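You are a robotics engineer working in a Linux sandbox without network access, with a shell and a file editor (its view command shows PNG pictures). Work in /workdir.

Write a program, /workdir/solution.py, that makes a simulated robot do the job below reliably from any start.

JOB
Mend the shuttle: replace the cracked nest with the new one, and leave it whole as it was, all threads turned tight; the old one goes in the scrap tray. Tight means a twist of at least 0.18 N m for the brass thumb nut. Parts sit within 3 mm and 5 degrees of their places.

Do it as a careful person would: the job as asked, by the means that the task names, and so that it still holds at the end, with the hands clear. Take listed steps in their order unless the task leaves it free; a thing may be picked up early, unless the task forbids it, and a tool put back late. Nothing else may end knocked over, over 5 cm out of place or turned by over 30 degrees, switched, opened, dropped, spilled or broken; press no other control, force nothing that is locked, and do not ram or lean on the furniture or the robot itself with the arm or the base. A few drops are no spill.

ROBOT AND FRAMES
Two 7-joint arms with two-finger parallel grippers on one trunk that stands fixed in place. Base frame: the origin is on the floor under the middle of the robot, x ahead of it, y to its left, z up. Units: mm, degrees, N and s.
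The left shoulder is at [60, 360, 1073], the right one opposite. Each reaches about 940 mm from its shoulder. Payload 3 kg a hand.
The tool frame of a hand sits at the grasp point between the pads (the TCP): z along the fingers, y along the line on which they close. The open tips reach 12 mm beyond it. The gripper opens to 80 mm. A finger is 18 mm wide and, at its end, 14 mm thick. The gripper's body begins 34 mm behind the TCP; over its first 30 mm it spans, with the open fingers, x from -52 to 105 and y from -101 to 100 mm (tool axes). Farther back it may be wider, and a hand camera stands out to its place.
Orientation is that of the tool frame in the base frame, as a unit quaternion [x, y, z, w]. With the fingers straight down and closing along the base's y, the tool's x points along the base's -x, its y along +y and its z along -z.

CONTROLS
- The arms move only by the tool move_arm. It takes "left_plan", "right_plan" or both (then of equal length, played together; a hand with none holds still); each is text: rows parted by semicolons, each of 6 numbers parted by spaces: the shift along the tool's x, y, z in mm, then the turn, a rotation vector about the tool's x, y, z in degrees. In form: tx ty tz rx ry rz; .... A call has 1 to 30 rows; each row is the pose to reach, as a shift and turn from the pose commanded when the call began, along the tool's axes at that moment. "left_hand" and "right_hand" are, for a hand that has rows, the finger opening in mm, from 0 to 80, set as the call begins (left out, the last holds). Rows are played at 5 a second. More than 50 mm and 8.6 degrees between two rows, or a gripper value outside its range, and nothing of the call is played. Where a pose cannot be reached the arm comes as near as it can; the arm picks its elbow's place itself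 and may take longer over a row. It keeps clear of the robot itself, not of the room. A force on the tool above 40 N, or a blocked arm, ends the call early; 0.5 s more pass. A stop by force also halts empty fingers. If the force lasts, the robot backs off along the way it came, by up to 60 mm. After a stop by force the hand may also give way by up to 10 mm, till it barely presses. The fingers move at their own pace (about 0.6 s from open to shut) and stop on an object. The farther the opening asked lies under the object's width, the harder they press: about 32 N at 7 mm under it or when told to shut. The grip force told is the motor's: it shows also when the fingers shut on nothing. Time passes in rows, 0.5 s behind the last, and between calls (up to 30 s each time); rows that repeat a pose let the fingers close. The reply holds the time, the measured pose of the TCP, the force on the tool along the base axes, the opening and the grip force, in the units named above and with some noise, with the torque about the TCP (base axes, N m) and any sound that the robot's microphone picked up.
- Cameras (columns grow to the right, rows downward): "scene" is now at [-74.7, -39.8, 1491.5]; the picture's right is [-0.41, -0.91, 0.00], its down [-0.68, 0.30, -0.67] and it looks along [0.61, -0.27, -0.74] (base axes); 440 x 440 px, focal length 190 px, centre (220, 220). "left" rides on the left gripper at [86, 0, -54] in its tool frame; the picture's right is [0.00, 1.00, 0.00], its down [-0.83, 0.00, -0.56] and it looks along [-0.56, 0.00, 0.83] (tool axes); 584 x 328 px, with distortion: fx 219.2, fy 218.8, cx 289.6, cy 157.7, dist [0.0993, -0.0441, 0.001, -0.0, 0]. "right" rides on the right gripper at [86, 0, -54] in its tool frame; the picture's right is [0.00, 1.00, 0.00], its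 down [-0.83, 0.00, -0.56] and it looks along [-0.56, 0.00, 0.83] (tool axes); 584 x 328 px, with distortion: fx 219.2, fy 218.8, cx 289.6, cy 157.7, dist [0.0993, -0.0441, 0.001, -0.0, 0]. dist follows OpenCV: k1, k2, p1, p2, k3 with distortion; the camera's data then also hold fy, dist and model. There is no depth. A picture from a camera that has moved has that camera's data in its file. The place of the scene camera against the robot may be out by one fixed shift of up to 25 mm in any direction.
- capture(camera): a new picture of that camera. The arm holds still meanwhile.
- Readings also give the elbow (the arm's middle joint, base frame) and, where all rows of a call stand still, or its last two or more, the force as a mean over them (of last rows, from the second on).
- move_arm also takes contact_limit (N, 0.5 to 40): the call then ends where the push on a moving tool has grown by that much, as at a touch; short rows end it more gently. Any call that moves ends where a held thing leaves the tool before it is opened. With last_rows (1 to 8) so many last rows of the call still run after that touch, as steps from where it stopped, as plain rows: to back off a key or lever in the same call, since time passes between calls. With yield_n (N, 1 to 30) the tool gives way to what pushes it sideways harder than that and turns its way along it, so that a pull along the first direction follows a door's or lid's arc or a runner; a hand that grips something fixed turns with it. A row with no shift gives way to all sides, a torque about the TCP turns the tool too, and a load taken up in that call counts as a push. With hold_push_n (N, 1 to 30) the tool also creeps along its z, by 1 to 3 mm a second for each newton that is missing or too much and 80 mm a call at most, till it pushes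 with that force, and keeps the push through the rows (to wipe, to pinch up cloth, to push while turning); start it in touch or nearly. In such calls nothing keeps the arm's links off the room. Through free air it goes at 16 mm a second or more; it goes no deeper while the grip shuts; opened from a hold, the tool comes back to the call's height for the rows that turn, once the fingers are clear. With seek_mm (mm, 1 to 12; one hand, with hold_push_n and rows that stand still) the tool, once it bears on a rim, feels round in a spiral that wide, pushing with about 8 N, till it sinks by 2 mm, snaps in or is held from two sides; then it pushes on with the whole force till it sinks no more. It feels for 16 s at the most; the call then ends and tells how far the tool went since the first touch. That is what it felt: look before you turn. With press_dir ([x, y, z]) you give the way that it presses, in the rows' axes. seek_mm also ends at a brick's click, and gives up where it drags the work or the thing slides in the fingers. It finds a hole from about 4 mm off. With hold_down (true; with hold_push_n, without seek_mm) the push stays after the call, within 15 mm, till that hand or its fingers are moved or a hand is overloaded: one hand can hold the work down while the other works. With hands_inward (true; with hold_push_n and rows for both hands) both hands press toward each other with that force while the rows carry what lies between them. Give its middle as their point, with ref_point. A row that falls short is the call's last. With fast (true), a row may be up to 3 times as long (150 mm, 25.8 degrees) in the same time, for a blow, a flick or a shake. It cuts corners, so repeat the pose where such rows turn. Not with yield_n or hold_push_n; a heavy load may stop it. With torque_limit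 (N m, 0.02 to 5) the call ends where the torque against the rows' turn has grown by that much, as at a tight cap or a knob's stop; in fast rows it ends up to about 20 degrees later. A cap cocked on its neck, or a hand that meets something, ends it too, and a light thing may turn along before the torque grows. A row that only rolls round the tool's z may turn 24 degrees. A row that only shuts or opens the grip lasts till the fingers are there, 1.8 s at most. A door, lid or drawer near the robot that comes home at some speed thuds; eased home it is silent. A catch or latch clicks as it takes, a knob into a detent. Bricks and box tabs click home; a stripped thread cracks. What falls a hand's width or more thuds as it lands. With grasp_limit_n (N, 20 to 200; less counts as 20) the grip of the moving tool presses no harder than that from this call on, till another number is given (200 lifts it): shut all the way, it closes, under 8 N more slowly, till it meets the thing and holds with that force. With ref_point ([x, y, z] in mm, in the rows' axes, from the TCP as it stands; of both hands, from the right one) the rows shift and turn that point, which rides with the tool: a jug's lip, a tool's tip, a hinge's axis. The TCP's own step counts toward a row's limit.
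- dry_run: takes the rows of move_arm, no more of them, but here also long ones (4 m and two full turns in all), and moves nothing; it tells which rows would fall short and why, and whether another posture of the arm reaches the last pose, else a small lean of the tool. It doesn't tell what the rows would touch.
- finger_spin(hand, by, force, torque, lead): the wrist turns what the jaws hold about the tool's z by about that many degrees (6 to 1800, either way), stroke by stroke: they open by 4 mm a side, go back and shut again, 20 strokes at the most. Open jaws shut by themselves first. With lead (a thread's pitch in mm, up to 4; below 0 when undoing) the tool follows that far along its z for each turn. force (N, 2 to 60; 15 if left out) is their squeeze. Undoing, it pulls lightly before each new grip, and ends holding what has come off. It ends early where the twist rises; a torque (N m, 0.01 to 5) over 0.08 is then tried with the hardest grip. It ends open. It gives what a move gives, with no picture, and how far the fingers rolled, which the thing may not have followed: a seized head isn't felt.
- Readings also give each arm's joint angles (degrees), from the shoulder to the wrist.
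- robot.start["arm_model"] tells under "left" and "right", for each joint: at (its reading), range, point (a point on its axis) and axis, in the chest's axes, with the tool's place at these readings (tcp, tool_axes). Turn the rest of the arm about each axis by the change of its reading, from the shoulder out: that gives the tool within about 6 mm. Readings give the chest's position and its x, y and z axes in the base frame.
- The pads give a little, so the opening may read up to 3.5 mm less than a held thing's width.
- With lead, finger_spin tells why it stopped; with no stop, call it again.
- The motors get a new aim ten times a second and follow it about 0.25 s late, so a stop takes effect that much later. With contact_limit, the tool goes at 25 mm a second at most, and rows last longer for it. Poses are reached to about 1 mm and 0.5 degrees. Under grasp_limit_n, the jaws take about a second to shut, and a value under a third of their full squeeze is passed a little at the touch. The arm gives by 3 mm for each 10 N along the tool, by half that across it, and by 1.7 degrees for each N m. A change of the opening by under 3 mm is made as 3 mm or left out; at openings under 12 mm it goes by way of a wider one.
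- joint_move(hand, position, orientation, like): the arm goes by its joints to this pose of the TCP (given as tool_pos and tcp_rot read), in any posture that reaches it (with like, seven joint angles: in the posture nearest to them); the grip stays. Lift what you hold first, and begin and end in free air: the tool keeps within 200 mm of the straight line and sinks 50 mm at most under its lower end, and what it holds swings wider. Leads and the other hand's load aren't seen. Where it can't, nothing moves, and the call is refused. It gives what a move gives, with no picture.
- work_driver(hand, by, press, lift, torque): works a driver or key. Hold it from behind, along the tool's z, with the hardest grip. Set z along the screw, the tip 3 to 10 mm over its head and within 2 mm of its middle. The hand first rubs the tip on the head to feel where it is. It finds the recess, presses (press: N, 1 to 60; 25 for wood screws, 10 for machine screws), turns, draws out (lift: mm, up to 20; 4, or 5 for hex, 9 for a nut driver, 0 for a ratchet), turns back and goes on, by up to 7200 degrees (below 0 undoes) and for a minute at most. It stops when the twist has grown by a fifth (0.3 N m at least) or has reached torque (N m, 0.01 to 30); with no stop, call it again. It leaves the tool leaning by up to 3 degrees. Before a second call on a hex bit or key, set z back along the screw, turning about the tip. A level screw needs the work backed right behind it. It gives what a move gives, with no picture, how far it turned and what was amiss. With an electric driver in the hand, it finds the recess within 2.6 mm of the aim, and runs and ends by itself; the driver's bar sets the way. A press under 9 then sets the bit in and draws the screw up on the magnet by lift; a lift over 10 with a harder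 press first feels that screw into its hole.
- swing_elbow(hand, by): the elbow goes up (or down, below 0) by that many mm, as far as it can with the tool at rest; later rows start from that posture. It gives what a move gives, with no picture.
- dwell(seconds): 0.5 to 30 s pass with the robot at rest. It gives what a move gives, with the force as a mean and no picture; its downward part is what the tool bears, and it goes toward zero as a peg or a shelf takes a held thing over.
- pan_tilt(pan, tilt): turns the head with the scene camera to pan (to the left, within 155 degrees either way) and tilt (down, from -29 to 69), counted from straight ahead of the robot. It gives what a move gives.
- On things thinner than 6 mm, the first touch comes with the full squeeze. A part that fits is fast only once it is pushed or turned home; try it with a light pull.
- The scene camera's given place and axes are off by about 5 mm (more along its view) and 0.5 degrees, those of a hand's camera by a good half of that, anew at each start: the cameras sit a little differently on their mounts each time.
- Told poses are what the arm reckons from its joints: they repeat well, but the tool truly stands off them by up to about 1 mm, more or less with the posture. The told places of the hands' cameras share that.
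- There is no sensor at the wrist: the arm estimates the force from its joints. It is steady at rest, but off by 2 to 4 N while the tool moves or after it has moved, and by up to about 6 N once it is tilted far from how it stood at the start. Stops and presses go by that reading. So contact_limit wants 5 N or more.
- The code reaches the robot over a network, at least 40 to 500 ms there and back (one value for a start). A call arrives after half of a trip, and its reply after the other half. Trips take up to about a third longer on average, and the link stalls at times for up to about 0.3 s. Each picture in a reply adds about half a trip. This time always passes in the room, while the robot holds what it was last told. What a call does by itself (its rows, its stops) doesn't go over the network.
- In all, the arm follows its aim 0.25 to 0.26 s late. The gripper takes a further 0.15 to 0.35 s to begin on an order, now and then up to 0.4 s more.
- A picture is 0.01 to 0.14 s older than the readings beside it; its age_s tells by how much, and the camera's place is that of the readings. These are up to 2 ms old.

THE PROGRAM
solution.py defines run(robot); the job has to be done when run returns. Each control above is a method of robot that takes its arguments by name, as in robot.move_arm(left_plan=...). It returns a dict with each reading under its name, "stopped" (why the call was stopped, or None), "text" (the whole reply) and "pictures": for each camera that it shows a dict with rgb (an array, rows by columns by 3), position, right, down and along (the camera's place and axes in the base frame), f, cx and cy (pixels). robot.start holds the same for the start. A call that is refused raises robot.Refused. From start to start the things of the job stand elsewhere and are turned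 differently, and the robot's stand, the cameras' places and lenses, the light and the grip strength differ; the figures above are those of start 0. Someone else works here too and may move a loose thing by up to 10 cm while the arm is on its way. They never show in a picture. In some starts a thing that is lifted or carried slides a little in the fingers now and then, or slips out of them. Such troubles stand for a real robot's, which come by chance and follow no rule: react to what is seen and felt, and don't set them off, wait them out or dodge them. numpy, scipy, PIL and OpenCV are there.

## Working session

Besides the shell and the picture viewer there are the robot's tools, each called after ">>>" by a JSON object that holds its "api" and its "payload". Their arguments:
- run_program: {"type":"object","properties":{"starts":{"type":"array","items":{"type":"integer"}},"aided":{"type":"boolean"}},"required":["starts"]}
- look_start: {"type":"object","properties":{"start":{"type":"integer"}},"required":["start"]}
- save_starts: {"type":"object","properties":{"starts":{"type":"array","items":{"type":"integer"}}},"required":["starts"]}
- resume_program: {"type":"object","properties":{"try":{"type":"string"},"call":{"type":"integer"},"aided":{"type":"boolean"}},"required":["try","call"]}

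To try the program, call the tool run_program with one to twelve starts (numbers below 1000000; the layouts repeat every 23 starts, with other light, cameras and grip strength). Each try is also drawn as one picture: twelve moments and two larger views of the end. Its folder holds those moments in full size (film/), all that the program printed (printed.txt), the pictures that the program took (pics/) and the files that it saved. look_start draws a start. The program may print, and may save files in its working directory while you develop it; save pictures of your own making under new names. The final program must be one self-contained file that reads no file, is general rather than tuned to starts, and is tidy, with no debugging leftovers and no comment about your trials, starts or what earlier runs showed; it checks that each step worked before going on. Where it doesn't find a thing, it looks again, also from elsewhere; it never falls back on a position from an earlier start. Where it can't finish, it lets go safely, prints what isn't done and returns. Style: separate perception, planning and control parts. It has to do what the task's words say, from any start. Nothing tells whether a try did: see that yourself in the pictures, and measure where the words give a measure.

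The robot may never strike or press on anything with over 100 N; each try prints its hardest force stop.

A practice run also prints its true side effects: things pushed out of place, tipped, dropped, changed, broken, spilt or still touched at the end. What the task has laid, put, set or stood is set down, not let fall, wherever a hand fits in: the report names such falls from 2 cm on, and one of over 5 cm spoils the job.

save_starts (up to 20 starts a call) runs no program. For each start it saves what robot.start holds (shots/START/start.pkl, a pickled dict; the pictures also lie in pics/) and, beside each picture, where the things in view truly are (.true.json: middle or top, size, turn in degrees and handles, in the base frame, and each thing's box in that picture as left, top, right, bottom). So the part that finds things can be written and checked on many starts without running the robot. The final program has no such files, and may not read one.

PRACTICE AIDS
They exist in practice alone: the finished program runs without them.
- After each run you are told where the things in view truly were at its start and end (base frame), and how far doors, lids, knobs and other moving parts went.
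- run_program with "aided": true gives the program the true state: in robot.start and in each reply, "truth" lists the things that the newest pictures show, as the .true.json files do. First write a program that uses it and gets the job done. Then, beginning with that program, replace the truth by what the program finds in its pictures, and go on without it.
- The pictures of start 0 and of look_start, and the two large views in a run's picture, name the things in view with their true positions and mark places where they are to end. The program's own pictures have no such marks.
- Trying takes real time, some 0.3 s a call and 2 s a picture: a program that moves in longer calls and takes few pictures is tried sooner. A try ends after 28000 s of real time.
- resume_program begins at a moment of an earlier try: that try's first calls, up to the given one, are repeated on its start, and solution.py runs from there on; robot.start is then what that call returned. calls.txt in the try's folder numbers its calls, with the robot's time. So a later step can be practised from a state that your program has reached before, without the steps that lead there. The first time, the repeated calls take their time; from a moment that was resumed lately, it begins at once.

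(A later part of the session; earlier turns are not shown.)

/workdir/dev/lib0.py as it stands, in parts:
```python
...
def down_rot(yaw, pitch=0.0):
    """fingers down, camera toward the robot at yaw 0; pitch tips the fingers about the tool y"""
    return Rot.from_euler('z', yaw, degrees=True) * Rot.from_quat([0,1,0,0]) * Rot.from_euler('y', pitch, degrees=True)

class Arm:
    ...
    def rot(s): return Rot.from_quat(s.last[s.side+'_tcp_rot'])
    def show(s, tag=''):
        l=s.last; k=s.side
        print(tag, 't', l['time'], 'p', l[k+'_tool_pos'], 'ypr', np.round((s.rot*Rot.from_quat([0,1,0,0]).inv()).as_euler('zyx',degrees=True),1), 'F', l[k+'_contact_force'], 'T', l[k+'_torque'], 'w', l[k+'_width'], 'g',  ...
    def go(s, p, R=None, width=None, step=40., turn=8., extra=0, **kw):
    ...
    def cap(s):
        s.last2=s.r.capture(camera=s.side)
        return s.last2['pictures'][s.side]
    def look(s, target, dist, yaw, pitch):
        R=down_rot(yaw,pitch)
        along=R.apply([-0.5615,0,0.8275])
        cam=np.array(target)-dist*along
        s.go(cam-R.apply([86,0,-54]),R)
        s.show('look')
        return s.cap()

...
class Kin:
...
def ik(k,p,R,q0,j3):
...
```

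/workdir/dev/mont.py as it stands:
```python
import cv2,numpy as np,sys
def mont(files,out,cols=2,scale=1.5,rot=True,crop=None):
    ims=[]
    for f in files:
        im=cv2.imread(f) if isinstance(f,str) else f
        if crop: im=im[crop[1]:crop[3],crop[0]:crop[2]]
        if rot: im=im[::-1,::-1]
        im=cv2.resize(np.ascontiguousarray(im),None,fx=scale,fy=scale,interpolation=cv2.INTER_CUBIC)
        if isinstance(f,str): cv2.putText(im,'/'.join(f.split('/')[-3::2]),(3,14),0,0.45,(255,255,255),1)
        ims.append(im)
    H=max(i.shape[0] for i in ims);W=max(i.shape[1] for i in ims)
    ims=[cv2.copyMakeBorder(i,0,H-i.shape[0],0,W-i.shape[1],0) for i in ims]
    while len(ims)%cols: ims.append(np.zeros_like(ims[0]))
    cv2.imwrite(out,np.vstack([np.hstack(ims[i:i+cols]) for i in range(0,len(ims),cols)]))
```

```bash
cd /workdir; d=$(ls -d runs/* | tail -1); sed 's/brass thumb //g; s/ j \[[^]]*\]//; s/; the commanded pose.*//' $d/printed.txt | grep -v "^open\|^grip\|^       stopped" | cut -c1-260 | head -90
```

```text
lim 0.10 t 303.7 p [769.7, -282.6, 771.4] ypr [-29.2  -0.4  -0.2] F [-0.1, 2.8, 0.6] T [0.18, -0.02, -0.05] w 26.8 g 31.5 stop stopped in row 3 (right hand): the torque grew by the amount asked
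   turned 2.585049768954473 nut [-64.0]
lim 0.10 t 307.8 p [770.0, -283.3, 771.6] ypr [71.4 -0.3 -0.2] F [1.0, 0.0, -2.4] T [0.05, 0.04, -0.07] w 27.0 g 32.7 stop stopped in row 2 (right hand): the torque grew by the amount asked
   turned 0.2528278032569915 nut [-63.0]
lim 0.15 t 310.9 p [770.0, -283.3, 771.6] ypr [70.6 -0.3 -0.2] F [1.7, -0.5, -2.4] T [0.2, 0.02, 0.02] w 27.0 g 31.9 stop stopped in row 2 (right hand): the torque grew by the amount asked
   turned 0.8258455252580603 nut [-64.0]
lim 0.20 t 314.7 p [770.0, -283.3, 771.7] ypr [67.8 -0.3 -0.2] F [-3.0, -0.3, 0.1] T [0.18, -0.2, 0.05] w 27.0 g 32.4 stop stopped in row 3 (right hand): the torque grew by the amount asked
   turned 3.05058646777438 nut [-67.0]
lim 0.20 t 318.3 p [770.0, -283.3, 771.7] ypr [65.2 -0.2 -0.3] F [-1.7, -0.8, 1.9] T [0.09, 0.16, 0.1] w 27.0 g 32.3 stop stopped in row 3 (right hand): the torque grew by the amount asked
   turned 3.1471317064213054 nut [-69.0]
lim 0.25 t 325.3 p [770.0, -283.1, 771.8] ypr [49.3 -0.1 -0.5] F [1.4, -0.7, 1.2] T [0.2, 0.2, 0.15] w 26.5 g 32.1 stop stopped in row 12 (right hand): the torque grew by the amount asked
   turned 15.96376460230075 nut [-72.0]
lim 0.30 t 329.9 p [769.8, -283.2, 771.7] ypr [43.8  0.2 -0.3] F [0.4, 1.6, 0.4] T [0.04, -0.11, -0.04] w 26.5 g 31.7 stop stopped in row 5 (right hand): the torque grew by the amount asked
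   turned 5.490842553723404 nut [-77.0]
lim 0.30 t 333.2 p [769.7, -283.3, 771.7] ypr [43.4  0.2 -0.3] F [-0.6, 0.8, -0.5] T [0.04, -0.08, -0.11] w 26.5 g 31.6 stop stopped in row 2 (right hand): the torque grew by the amount asked
   turned 0.510837965151552 nut [-77.0]
lim 0.40 t 336.6 p [769.8, -283.2, 771.7] ypr [42.7  0.2 -0.2] F [-1.3, 0.8, 0.2] T [0.08, -0.17, 0.11] w 26.5 g 32.1 stop stopped in row 3 (right hand): the torque grew by the amount asked
   turned 0.8306587091697679 nut [-78.0]
lim 0.50 t 347.6 p [769.5, -282.8, 771.5] ypr [-1.7  0.2 -0.1] F [-0.3, 1.2, -0.4] T [0.04, -0.02, 0.27] w 26.8 g 32.2 stop None
   turned 44.534336737374375 nut [-79.0]
lim 0.60 t 361.6 p [770.3, -282.9, 771.4] ypr [-46.9   0.   -0.1] F [0.5, 3.5, 0.9] T [0.13, -0.24, 0.3] w 26.8 g 31.7 stop None
   turned 44.632654937271134 nut [-81.0]
lim 0.80 t 371.7 p [769.6, -282.9, 771.3] ypr [ 8.4  0.2 -0. ] F [-1.2, 1.4, -1.1] T [-0.18, -0.2, 0.34] w 27.0 g 32.3 stop None
   turned 44.498257671480346 nut [-81.0]
spin t 379.6 p [769.9, -283.1, 771.5] ypr [-32.5   0.3  -0.2] F [-2.5, 1.2, -0.1] T [-0.07, -0.31, 0.04] w 42.1 g 0.0 stop None
fingers rolled: 40.0 | strokes: 1 [-82.0]
undo lim 0.10 t 383.0 p [770.3, -282.9, 771.6] ypr [-26.6   0.2  -0.2] F [-1.4, 0.4, 1.1] T [0.02, -0.19, 0.23] w 26.8 g 31.9 stop stopped in row 5 (right hand): the torque grew by the amount asked
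   turned -5.921421917674248 nut [-81.0]
undo lim 0.20 t 386.6 p [770.4, -282.9, 771.6] ypr [-24.2   0.1  -0.1] F [-0.9, -0.5, 0.2] T [0.02, 0.02, 0.01] w 26.8 g 32.0 stop stopped in row 3 (right hand): the torque grew by the amount asked
   turned -2.7227339519400857 nut [-81.0]
undo lim 0.30 t 390.3 p [770.5, -283.0, 771.6] ypr [-22.    0.1   0. ] F [-0.5, -0.4, 1.2] T [0.07, -0.2, 0.27] w 26.5 g 32.3 stop stopped in row 3 (right hand): the torque grew by the amount asked
   turned -2.2241943709487835 nut [-81.0]
undo lim 0.40 t 396.7 p [770.9, -282.8, 771.7] ypr [-7.3  0.1  0. ] F [-3.6, -3.4, 0.8] T [0.36, -0.19, 0.01] w 26.5 g 32.3 stop None
   turned -14.92172836564949 nut [-80.0]
spin t 406.4 p [769.9, -283.3, 771.7] ypr [-97.   -0.1  -0.1] F [-0.1, 0.4, 0.4] T [0.11, -0.04, 0.03] w 41.9 g 0.1 stop None
fingers rolled: 90.0 | strokes: 2 [-81.0]
```

```bash
cd /workdir; cat dev/lib0.py > solution.py; cat >> solution.py <<'E'
def run(robot):
    a=Arm(robot,'right'); l=Arm(robot,'left'); k=Kin(robot.start,'right')
    l.go([560,250,1050]); a.last=l.last
    a.go([620,-150,930],down_rot(0)); a.show()
    q,e=ik(k,a.pos,a.rot,a.last['right_joint angles'],-10)
    a.last=robot.joint_move(hand='right',position=list(a.pos),orientation=list(a.rot.as_quat()),like=list(q)); l.last=a.last
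    l.look([620,-150,1000],330,-90,-56)
    for y in (0,45,90,135,-45,-90):
        a.go([620,-150,930],down_rot(y),width=80 if y!=-90 else 30); a.show(); l.cap(); robot.capture(camera='scene')
    a.go([620,-150,930],down_rot(90),width=80); l.last=a.last
    l.look([620,-150,960],190,-90,-56)
    a.go([620,-150,930],down_rot(90),width=28,extra=4); l.cap()
    a.go([620,-150,930],down_rot(0),width=28,extra=4); l.cap()
E
```

```text
(no output)
```

>>> {"api": "run_program", "payload": {"starts": [0], "aided": true}}

```text
start 0: the program ran to its end; ended at 36 s after 30 calls; force stops 0; side effects: none; picture: runs/013_start0/film.png
truly, at the start (base frame, mm): new nest middle [642.0, -404.0, 732.0], turned 47.0 degrees; brass thumb nut middle [770.0, -207.0, 765.0], turned -90.0 degrees; brass thumb nut middle [770.0, -283.0, 765.0], turned -90.0 degrees; cracked nest middle [770.0, -245.0, 744.0], turned -90.0 degrees; scrap tray top [716.0, 1.0, 724.0], turned -91.0 degrees; white plug middle [605.0, 142.0, 726.0], turned 180.0 degrees; white plug middle [651.0, 142.0, 726.0], turned -180.0 degrees; scrap tray middle [716.0, 1.0, 740.0], turned -91.0 degrees; white test lead middle [628.0, 259.0, 722.0]; power lever middle [772.0, 257.0, 811.0], turned to -22.0 degrees (shut -22.0, open 22.0); green test lead middle [791.0, 106.0, 722.0]
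truly, at the end (base frame, mm): new nest middle [642.0, -404.0, 732.0], turned 47.0 degrees; brass thumb nut middle [770.0, -207.0, 765.0], turned -90.0 degrees; brass thumb nut middle [770.0, -283.0, 765.0], turned -90.0 degrees; cracked nest middle [770.0, -245.0, 744.0], turned -90.0 degrees; scrap tray top [716.0, 1.0, 724.0], turned -91.0 degrees; scrap tray middle [716.0, 1.0, 740.0], turned -91.0 degrees; white plug middle [605.0, 142.0, 726.0], turned 180.0 degrees; white plug middle [651.0, 142.0, 726.0], turned -180.0 degrees; green test lead middle [791.0, 106.0, 722.0]; power lever middle [772.0, 257.0, 811.0], turned to -22.0 degrees (shut -22.0, open 22.0); green plug middle [908.0, 83.0, 726.0], turned -90.0 degrees; white test lead middle [628.0, 259.0, 722.0]; leaflet middle [1034.0, -202.0, 853.0], turned -72.0 degrees; green plug middle [908.0, 129.0, 726.0], turned -90.0 degrees
truly, parts that move: power lever turns from -22 (shut) to 22 (open) degrees: -22 at the start, -22 to -22 on the way, -22 at the end
 t 4.5 p [619.3, -149.4, 930.6] ypr [ 0.   0.1 -0.1] F [-1.5, 0.6, 1.1] T [0.0, -0.17, 0.1] w 80.1 g 0.1 j [4.3, 19.2, 17.0, 115.8, -7.8, 46.1, 25.9] stop None
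look t 9.2 p [619.8, 86.8, 1040.8] ypr [-90.   -0.2 -56. ] F [-1.5, -0.9, 0.8] T [0.49, 0.13, 0.33] w 80.1 g 0.1 j [19.8, 12.0, -5.7, 116.5, 69.9, 60.1, -118.5] stop None
 t 10.1 p [619.2, -150.0, 929.9] ypr [-0.   0.1  0.2] F [-0.3, -0.3, 0.1] T [0.1, 0.02, 0.01] w 80.1 g 0.0 j [28.6, 18.5, -8.4, 116.1, 4.1, 45.7, 17.8] stop None
 t 12.1 p [620.0, -150.2, 929.8] ypr [45.1 -0.1 -0.1] F [-0.8, -1.0, 2.0] T [0.06, -0.05, 0.2] w 80.1 g 0.0 j [22.4, 18.4, -1.9, 116.1, 0.8, 45.4, -25.0] stop None
 t 14.0 p [619.9, -149.7, 930.0] ypr [90.2 -0.2 -0.1] F [-1.4, 0.1, -0.2] T [0.05, -0.23, 0.19] w 80.1 g 0.0 j [16.2, 18.4, 4.6, 116.1, -2.3, 45.5, -68.0] stop None
 t 16.2 p [620.5, -150.2, 930.9] ypr [ 1.348e+02  0.000e+00 -1.000e-01] F [0.6, -0.4, -0.1] T [0.05, 0.11, 0.11] w 80.1 g 0.0 j [9.8, 18.8, 11.2, 115.8, -5.1, 46.0, -110.8] stop None
 t 21.6 p [619.6, -150.5, 929.3] ypr [-45.3   0.    0.3] F [-1.5, 1.4, 0.7] T [-0.05, -0.19, -0.02] w 80.1 g 0.0 j [33.7, 18.9, -13.8, 116.2, 6.6, 45.5, 61.3] stop None
 t 23.7 p [620.0, -149.8, 930.1] ypr [-89.9   0.1   0.1] F [-0.5, 0.8, -2.0] T [0.05, -0.04, 0.1] w 30.4 g 0.1 j [39.4, 19.6, -19.7, 115.8, 9.2, 46.1, 104.3] stop None
look t 30.4 p [619.6, -53.1, 1000.5] ypr [-90.1  -0.  -55.9] F [-1.0, 0.4, 0.4] T [0.21, 0.11, 0.36] w 80.1 g 0.0 j [29.4, 23.2, -0.8, 106.7, 76.7, 48.5, -115.9] stop None
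```

```bash
cd /workdir; d=$(ls -d runs/* | tail -1); cat $d/printed.txt | cut -c1-200; python3 -c "
import sys,glob; sys.path.insert(0,'dev')
from mont import mont
f=sorted(glob.glob('$d/pics/*left.png')); print(f)
mont(f[2:],'tmp/b.png',scale=2,cols=3,crop=(140,20,440,328))
"
```

```text
 t 4.5 p [619.3, -149.4, 930.6] ypr [ 0.   0.1 -0.1] F [-1.5, 0.6, 1.1] T [0.0, -0.17, 0.1] w 80.1 g 0.1 j [4.3, 19.2, 17.0, 115.8, -7.8, 46.1, 25.9] stop None
look t 9.2 p [619.8, 86.8, 1040.8] ypr [-90.   -0.2 -56. ] F [-1.5, -0.9, 0.8] T [0.49, 0.13, 0.33] w 80.1 g 0.1 j [19.8, 12.0, -5.7, 116.5, 69.9, 60.1, -118.5] stop None
 t 10.1 p [619.2, -150.0, 929.9] ypr [-0.   0.1  0.2] F [-0.3, -0.3, 0.1] T [0.1, 0.02, 0.01] w 80.1 g 0.0 j [28.6, 18.5, -8.4, 116.1, 4.1, 45.7, 17.8] stop None
 t 12.1 p [620.0, -150.2, 929.8] ypr [45.1 -0.1 -0.1] F [-0.8, -1.0, 2.0] T [0.06, -0.05, 0.2] w 80.1 g 0.0 j [22.4, 18.4, -1.9, 116.1, 0.8, 45.4, -25.0] stop None
 t 14.0 p [619.9, -149.7, 930.0] ypr [90.2 -0.2 -0.1] F [-1.4, 0.1, -0.2] T [0.05, -0.23, 0.19] w 80.1 g 0.0 j [16.2, 18.4, 4.6, 116.1, -2.3, 45.5, -68.0] stop None
 t 16.2 p [620.5, -150.2, 930.9] ypr [ 1.348e+02  0.000e+00 -1.000e-01] F [0.6, -0.4, -0.1] T [0.05, 0.11, 0.11] w 80.1 g 0.0 j [9.8, 18.8, 11.2, 115.8, -5.1, 46.0, -110.8] stop None
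 t 21.6 p [619.6, -150.5, 929.3] ypr [-45.3   0.    0.3] F [-1.5, 1.4, 0.7] T [-0.05, -0.19, -0.02] w 80.1 g 0.0 j [33.7, 18.9, -13.8, 116.2, 6.6, 45.5, 61.3] stop None
 t 23.7 p [620.0, -149.8, 930.1] ypr [-89.9   0.1   0.1] F [-0.5, 0.8, -2.0] T [0.05, -0.04, 0.1] w 30.4 g 0.1 j [39.4, 19.6, -19.7, 115.8, 9.2, 46.1, 104.3] stop None
look t 30.4 p [619.6, -53.1, 1000.5] ypr [-90.1  -0.  -55.9] F [-1.0, 0.4, 0.4] T [0.21, 0.11, 0.36] w 80.1 g 0.0 j [29.4, 23.2, -0.8, 106.7, 76.7, 48.5, -115.9] stop None
['runs/013_start0/pics/000_left.png', 'runs/013_start0/pics/006_left.png', 'runs/013_start0/pics/008_left.png', 'runs/013_start0/pics/011_left.png', 'runs/013_start0/pics/014_left.png', 'runs/013_start0/pics/017_left.png', 'runs/013_start0/pics/021_left.png', 'runs/013_start0/pics/024_left.png', 'runs/013_start0/pics/029_left.png', 'runs/013_start0/pics/031_left.png', 'runs/013_start0/pics/034_left.png']
```

View /workdir/tmp/b.png

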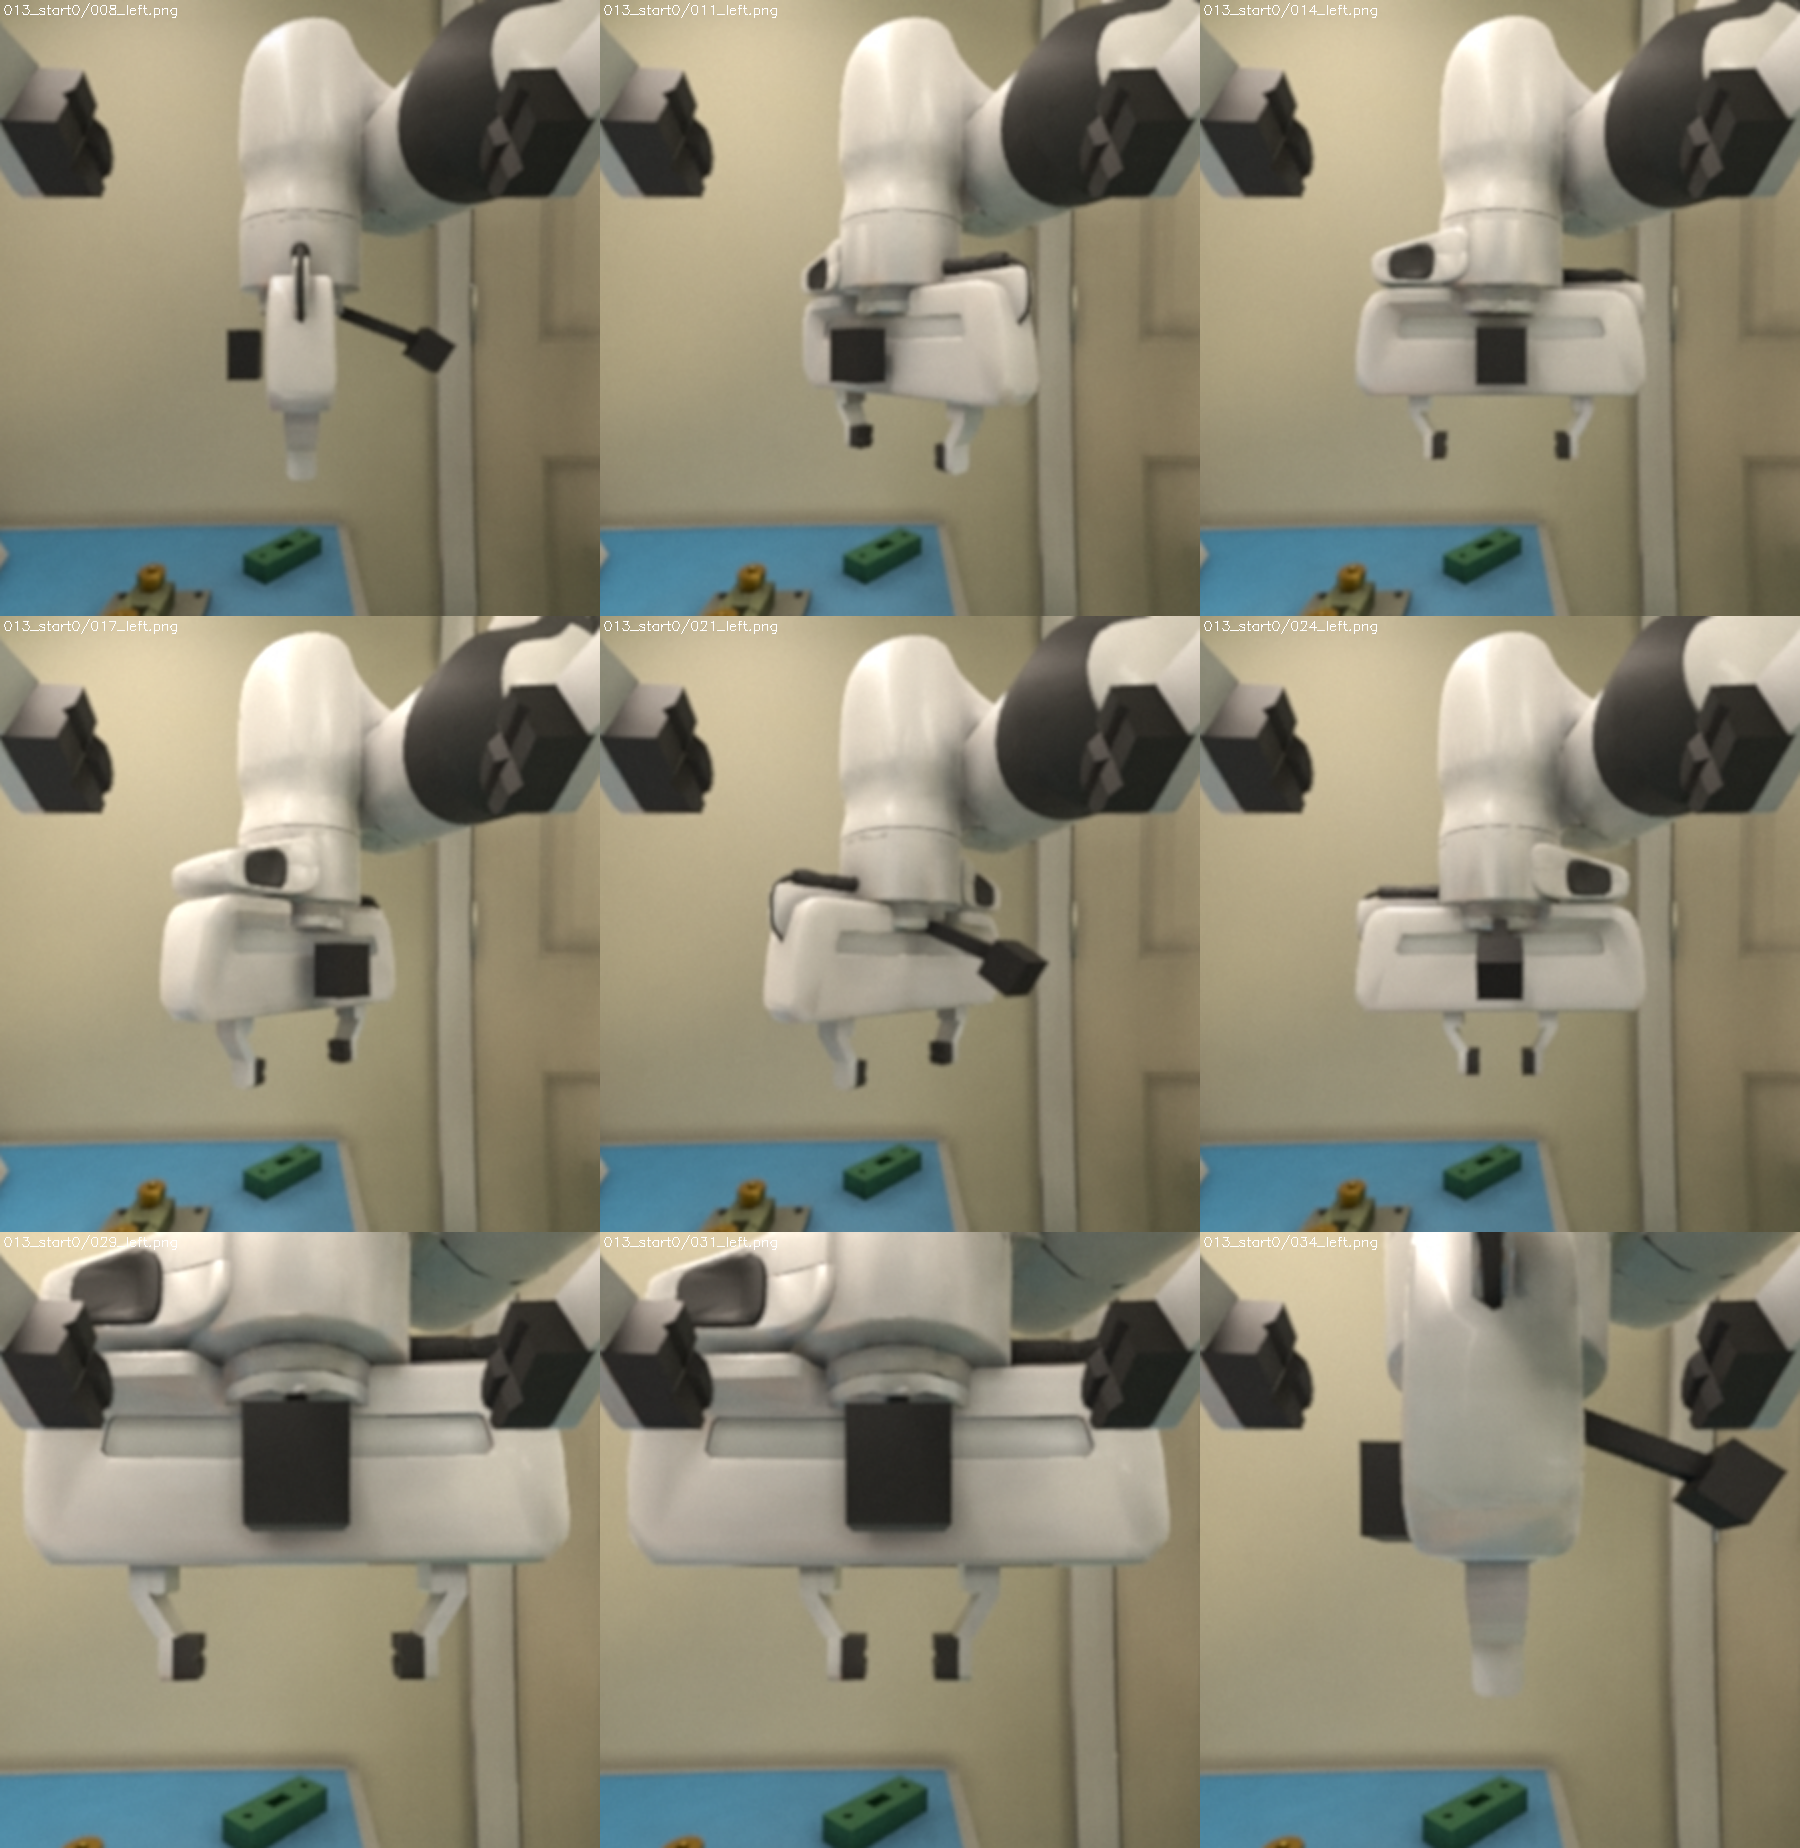

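```bash
cd /workdir; ls; ls runs; cat dev/lib0.py; cat dev/cam.py; cat dev/kin.py
```

```text
dev
pics
runs
shots
solution.py
start0
tab.py
tmp
002_start1
003_start0
004_start0
005_start0
006_start0
007_start0
008_start0
009_start0
010_start0
011_start0
012_start0
013_start0
import numpy as np, json, pickle
from scipy.spatial.transform import Rotation as Rot

def down_rot(yaw, pitch=0.0):
    """fingers down, camera toward the robot at yaw 0; pitch tips the fingers about the tool y"""
    return Rot.from_euler('z', yaw, degrees=True) * Rot.from_quat([0,1,0,0]) * Rot.from_euler('y', pitch, degrees=True)

class Arm:
    def __init__(s, robot, side):
        s.r, s.side, s.last = robot, side, robot.start
    @property
    def pos(s): return np.array(s.last[s.side+'_tool_pos'], float)
    @property
    def rot(s): return Rot.from_quat(s.last[s.side+'_tcp_rot'])
    def show(s, tag=''):
        l=s.last; k=s.side
        print(tag, 't', l['time'], 'p', l[k+'_tool_pos'], 'ypr', np.round((s.rot*Rot.from_quat([0,1,0,0]).inv()).as_euler('zyx',degrees=True),1), 'F', l[k+'_contact_force'], 'T', l[k+'_torque'], 'w', l[k+'_width'], 'g', l[k+'_grasp_force'], 'j', l[k+'_joint angles'], 'stop', l['stopped'])
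    def go(s, p, R=None, width=None, step=40., turn=8., extra=0, **kw):
        R = s.rot if R is None else R
        p0, R0 = s.pos, s.rot
        d = R0.inv().apply(np.array(p, float)-p0); rv = (R0.inv()*R).as_rotvec(degrees=True)
        n = int(max(1, np.ceil(np.linalg.norm(d)/step), np.ceil(np.linalg.norm(rv)/turn)))
        if n>30-extra:
            s.go((p0+np.array(p))/2, R0*Rot.from_rotvec(rv/2,degrees=True), width, step, turn, **kw)
            return s.go(p,R,width,step,turn,extra,**kw)
        rows=[np.r_[d,rv]*min(1,(i+1)/n) for i in range(n+extra)]
        a={s.side+'_plan':'; '.join(' '.join('%.3f'%v for v in r) for r in rows)}
        if width is not None: a[s.side+'_hand']=width
        s.last=s.r.move_arm(**a, **kw)
        if extra_(s.last): print('      >',extra_(s.last)[:300], s.last[s.side+'_tool_pos'])
        return s.last
    def cap(s):
        s.last2=s.r.capture(camera=s.side)
        return s.last2['pictures'][s.side]
    def look(s, target, dist, yaw, pitch):
        R=down_rot(yaw,pitch)
        along=R.apply([-0.5615,0,0.8275])
        cam=np.array(target)-dist*along
        s.go(cam-R.apply([86,0,-54]),R)
        s.show('look')
        return s.cap()

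def truth(rep, key):
    t=rep.get('truth')
    if t is None: return None
    th=t['things'] if isinstance(t,dict) else t
    return [(x['name'],x.get('centre'),x.get('yaw'),x.get('tilt')) for x in th if key in x['name'] and 'centre' in x]
def extra(rep):
    skip=('left_','right_','chest','head pan','time','right joints','left joints')
    return ' | '.join(l for l in rep['text'].split('\n') if not l.startswith(skip))
import numpy as np
from scipy.spatial.transform import Rotation as Rot
class Kin:
    def __init__(s, start, side):
        m=start['arm_model'][side]
        s.at=np.array(m['at']); s.rng=np.array(m['range']); c=np.array(start['chest position'])
        s.pt=np.array(m['point'])+c; s.ax=np.array(m['axis']); s.ax/=np.linalg.norm(s.ax,axis=1,keepdims=True)
        s.tcp=np.array(m['tcp'])+c; s.R=Rot.from_matrix(np.array(m['tool_axes']).T).as_matrix()
    def fk(s,q):
        R=np.eye(3);t=np.zeros(3);P=[];A=[]
        for i in range(7):
            p=R@s.pt[i]+t;a=R@s.ax[i];P.append(p);A.append(a)
            Q=Rot.from_rotvec(a*np.radians(q[i]-s.at[i])).as_matrix()
            R=Q@R;t=Q@(t-p)+p
        return R@s.tcp+t,R@s.R,np.array(P),np.array(A)
    def jac(s,q):
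        p,R,P,A=s.fk(q)
        return p,R,np.vstack([np.cross(A,p-P).T,A.T])

def ik(k,p,R,q0,j3):
    q=np.array(q0,float); q[2]=j3; free=[0,1,3,4,5,6]
    for i in range(100):
        pp,RR,J=k.jac(q)
        e=np.r_[(p-pp)/300,Rot.from_matrix(R.as_matrix()@RR.T).as_rotvec()]
        if np.linalg.norm(e)<1e-5: break
        J=J[:,free].copy(); J[:3]/=300
        d=J.T@np.linalg.solve(J@J.T+1e-3*np.eye(6),e); d*=min(1,0.2/np.abs(d).max())
        q[free]+=np.degrees(d)
    return q,np.linalg.norm(e)
def raw(a,rows,width=None,tag='',**kw):
    d={a.side+'_plan':'; '.join(' '.join('%.3f'%v for v in r) for r in rows)}
    if width is not None: d[a.side+'_hand']=width
    a.last=a.r.move_arm(**d,**kw); a.show(tag); e=extra(a.last)
    if e: print('      ',e)
    if 'blocked' in e: raise SystemExit
    return a.last
Z=[0]*6
def roll(total,lead=0,step=24):
    n=int(np.ceil(abs(total)/step)); return [[0,0,lead*total*(i+1)/n/360,0,0,total*(i+1)/n] for i in range(n)]
def yaw_of(a): return (a.rot*Rot.from_quat([0,1,0,0]).inv()).as_euler('zyx',degrees=True)[0]

extra_=extra
import cv2,json,numpy as np
def load(path):
    p=json.load(open(path.replace('.png','.json')))
    for k in ('position','right','down','along'): p[k]=np.array(p[k],float)
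    p['rgb']=cv2.imread(path)[:,:,::-1].copy()
    return p
def K(p): return np.array([[p['f'],0,p['cx']],[0,p.get('fy',p['f']),p['cy']],[0,0,1.]])
def rays(p,uv):
    uv=np.array(uv,float).reshape(-1,1,2)
    n=cv2.undistortPointsIter(uv,K(p),np.array(p.get('dist',[0]*5),float),None,None,(3,50,1e-9)).reshape(-1,2)
    d=n[:,:1]*p['right']+n[:,1:]*p['down']+p['along']
    return d/np.linalg.norm(d,axis=1,keepdims=True)
def onz(p,uv,z):
    d=rays(p,uv); return p['position']+d*((z-p['position'][2])/d[:,2:])
def proj(p,X):
    X=np.array(X,float).reshape(-1,3)-p['position']
    c=np.c_[X@p['right'],X@p['down'],X@p['along']]
    return cv2.projectPoints(c,np.zeros(3),np.zeros(3),K(p),np.array(p.get('dist',[0]*5),float))[0].reshape(-1,2)
def tri(obs):
    A=np.zeros((3,3));b=np.zeros(3);L=[]
    for p,uv in obs:
        d=rays(p,uv)[0];M=np.eye(3)-np.outer(d,d);A+=M;b+=M@p['position'];L.append((M,p['position']))
    X=np.linalg.solve(A,b)
    return X,[np.linalg.norm(M@(X-c)) for M,c in L]
import numpy as np
from scipy.spatial.transform import Rotation as Rot
class Kin:
    def __init__(s, start, side):
        m=start['arm_model'][side]
        s.at=np.array(m['at']); s.rng=np.array(m['range']); c=np.array(start['chest position'])
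        s.pt=np.array(m['point'])+c; s.ax=np.array(m['axis']); s.ax/=np.linalg.norm(s.ax,axis=1,keepdims=True)
        s.tcp=np.array(m['tcp'])+c; s.R=Rot.from_matrix(np.array(m['tool_axes']).T).as_matrix()
    def fk(s,q):
        R=np.eye(3);t=np.zeros(3);P=[];A=[]
        for i in range(7):
            p=R@s.pt[i]+t;a=R@s.ax[i];P.append(p);A.append(a)
            Q=Rot.from_rotvec(a*np.radians(q[i]-s.at[i])).as_matrix()
            R=Q@R;t=Q@(t-p)+p
        return R@s.tcp+t,R@s.R,np.array(P),np.array(A)
    def jac(s,q):
        p,R,P,A=s.fk(q)
        return p,R,np.vstack([np.cross(A,p-P).T,A.T])
```

```bash
cd /workdir; cat dev/ov.py dev/mont.py; cat tab.py; cat shots/0/pics/*scene*.true.json | head -120; ls shots/0/pics
```

```text
import sys; sys.path.insert(0,'dev')
from cam import *
def circle(c,r,n=40): 
    t=np.linspace(0,2*np.pi,n); return np.array(c)+np.c_[r*np.cos(t),r*np.sin(t),0*t]
def rect(c,a,b,yaw,n=10):
    u=np.array([np.cos(np.radians(yaw)),np.sin(np.radians(yaw)),0]);v=np.array([-u[1],u[0],0])
    C=[np.array(c)+u*a/2*i+v*b/2*j for i,j in((1,1),(1,-1),(-1,-1),(-1,1),(1,1))]
    return np.vstack([np.linspace(C[i],C[i+1],n) for i in range(4)])
def overlay(p,curves,center=None,half=(110,70),S=5,col=(255,0,255)):
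    im=cv2.resize(p['rgb'][:,:,::-1],None,fx=S,fy=S,interpolation=cv2.INTER_CUBIC)
    for c in curves:
        q=(proj(p,c)+.5)*S-.5
        for a in q:
            if np.all(np.abs(a)<1e4): cv2.circle(im,(int(round(a[0])),int(round(a[1]))),1,col,-1)
    if center is None: return im
    u,v=(proj(p,center)[0]*S).astype(int)
    im=cv2.copyMakeBorder(im,2000,2000,2000,2000,0)
    return im[v+2000-half[1]*S:v+2000+half[1]*S,u+2000-half[0]*S:u+2000+half[0]*S]
import cv2,numpy as np,sys
def mont(files,out,cols=2,scale=1.5,rot=True,crop=None):
    ims=[]
    for f in files:
        im=cv2.imread(f) if isinstance(f,str) else f
        if crop: im=im[crop[1]:crop[3],crop[0]:crop[2]]
        if rot: im=im[::-1,::-1]
        im=cv2.resize(np.ascontiguousarray(im),None,fx=scale,fy=scale,interpolation=cv2.INTER_CUBIC)
        if isinstance(f,str): cv2.putText(im,'/'.join(f.split('/')[-3::2]),(3,14),0,0.45,(255,255,255),1)
        ims.append(im)
    H=max(i.shape[0] for i in ims);W=max(i.shape[1] for i in ims)
    ims=[cv2.copyMakeBorder(i,0,H-i.shape[0],0,W-i.shape[1],0) for i in ims]
    while len(ims)%cols: ims.append(np.zeros_like(ims[0]))
    cv2.imwrite(out,np.vstack([np.hstack(ims[i:i+cols]) for i in range(0,len(ims),cols)]))
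import json,pickle,glob
for s in range(20):
    d=pickle.load(open(f'shots/{s}/start.pkl','rb'))
    th={}
    for c in ['scene','right','left']:
        for t in json.load(open(f'shots/{s}/pics/000_{c}.true.json'))['things']:
            if 'centre' in t: th[(t['name'],tuple(t['centre']))]=t
    print(s,'R',d['right_tool_pos'],'L',d['left_tool_pos'],d['head pan, tilt'],d['chest position'])
    for (n,c),t in sorted(th.items()):
        if 'nest' in n or 'nut' in n or 'tray' in n: print('    ',n,c,t.get('size'),t.get('yaw'))
    print('    others',sorted(set(n for n,c in th if not('nest' in n or 'nut' in n or 'tray' in n))))
{"time_s": 0.0, "things": [{"name": "new nest", "centre": [642.0, -404.0, 732.0], "size": [104.0, 40.0, 24.0], "yaw": 47.0, "tilt": 0, "foot_top_z": [720.0, 744.0], "box": [217, 197, 236, 208]}, {"name": "brass thumb nut", "centre": [770.0, -207.0, 765.0], "size": [28.0, 28.0, 18.0], "yaw": -90.0, "tilt": 0, "foot_top_z": [756.0, 774.0]}, {"name": "brass thumb nut", "centre": [770.0, -283.0, 765.0], "size": [28.0, 28.0, 18.0], "yaw": -90.0, "tilt": 0, "foot_top_z": [756.0, 774.0]}, {"name": "cracked nest", "centre": [770.0, -245.0, 744.0], "size": [104.0, 40.0, 24.0], "yaw": -90.0, "tilt": 0, "foot_top_z": [732.0, 756.0], "box": [183, 190, 202, 201]}, {"name": "scrap tray", "top": [716.0, 1.0, 724.0], "size": [104.0, 154.0], "yaw": -91.0}, {"name": "white plug", "centre": [605.0, 142.0, 726.0], "size": [16.0, 13.0, 38.0], "yaw": 180.0, "tilt": 90, "foot_top_z": [720.0, 733.0], "box": [122, 236, 133, 242]}, {"name": "white plug", "centre": [651.0, 142.0, 726.0], "size": [16.0, 13.0, 38.0], "yaw": -180.0, "tilt": 90, "foot_top_z": [720.0, 733.0], "box": [121, 230, 132, 235]}, {"name": "scrap tray", "centre": [716.0, 1.0, 740.0], "size": [110.0, 160.0,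 40.0], "yaw": -91.0, "tilt": 0, "foot_top_z": [720.0, 760.0], "box": [140, 200, 166, 228]}, {"name": "white test lead", "centre": [628.0, 259.0, 722.0], "corners": [[642.0, 332.0, 722.0], [609.0, 332.0, 722.0], [605.0, 168.0, 726.0], [651.0, 168.0, 726.0]], "top_z": 726.0, "box": [84, 234, 121, 253]}, {"name": "power lever", "centre": [772.0, 257.0, 811.0], "handles": [[772.0, 258.0, 814.0]], "moves": "turns", "axis": [1.0, 0.0, 0.0], "pivot": [772.0, 250.0, 794.0], "now": -22.0, "shut_open": [-22.0, 22.0]}, {"name": "green test lead", "centre": [791.0, 106.0, 722.0], "corners": [[882.0, 129.0, 726.0], [718.0, 120.0, 722.0], [718.0, 87.0, 722.0], [882.0, 83.0, 726.0]], "top_z": 726.0}]}000_left.json
000_left.png
000_left.true.json
000_right.json
000_right.png
000_right.true.json
000_scene.json
000_scene.png
000_scene.true.json
```

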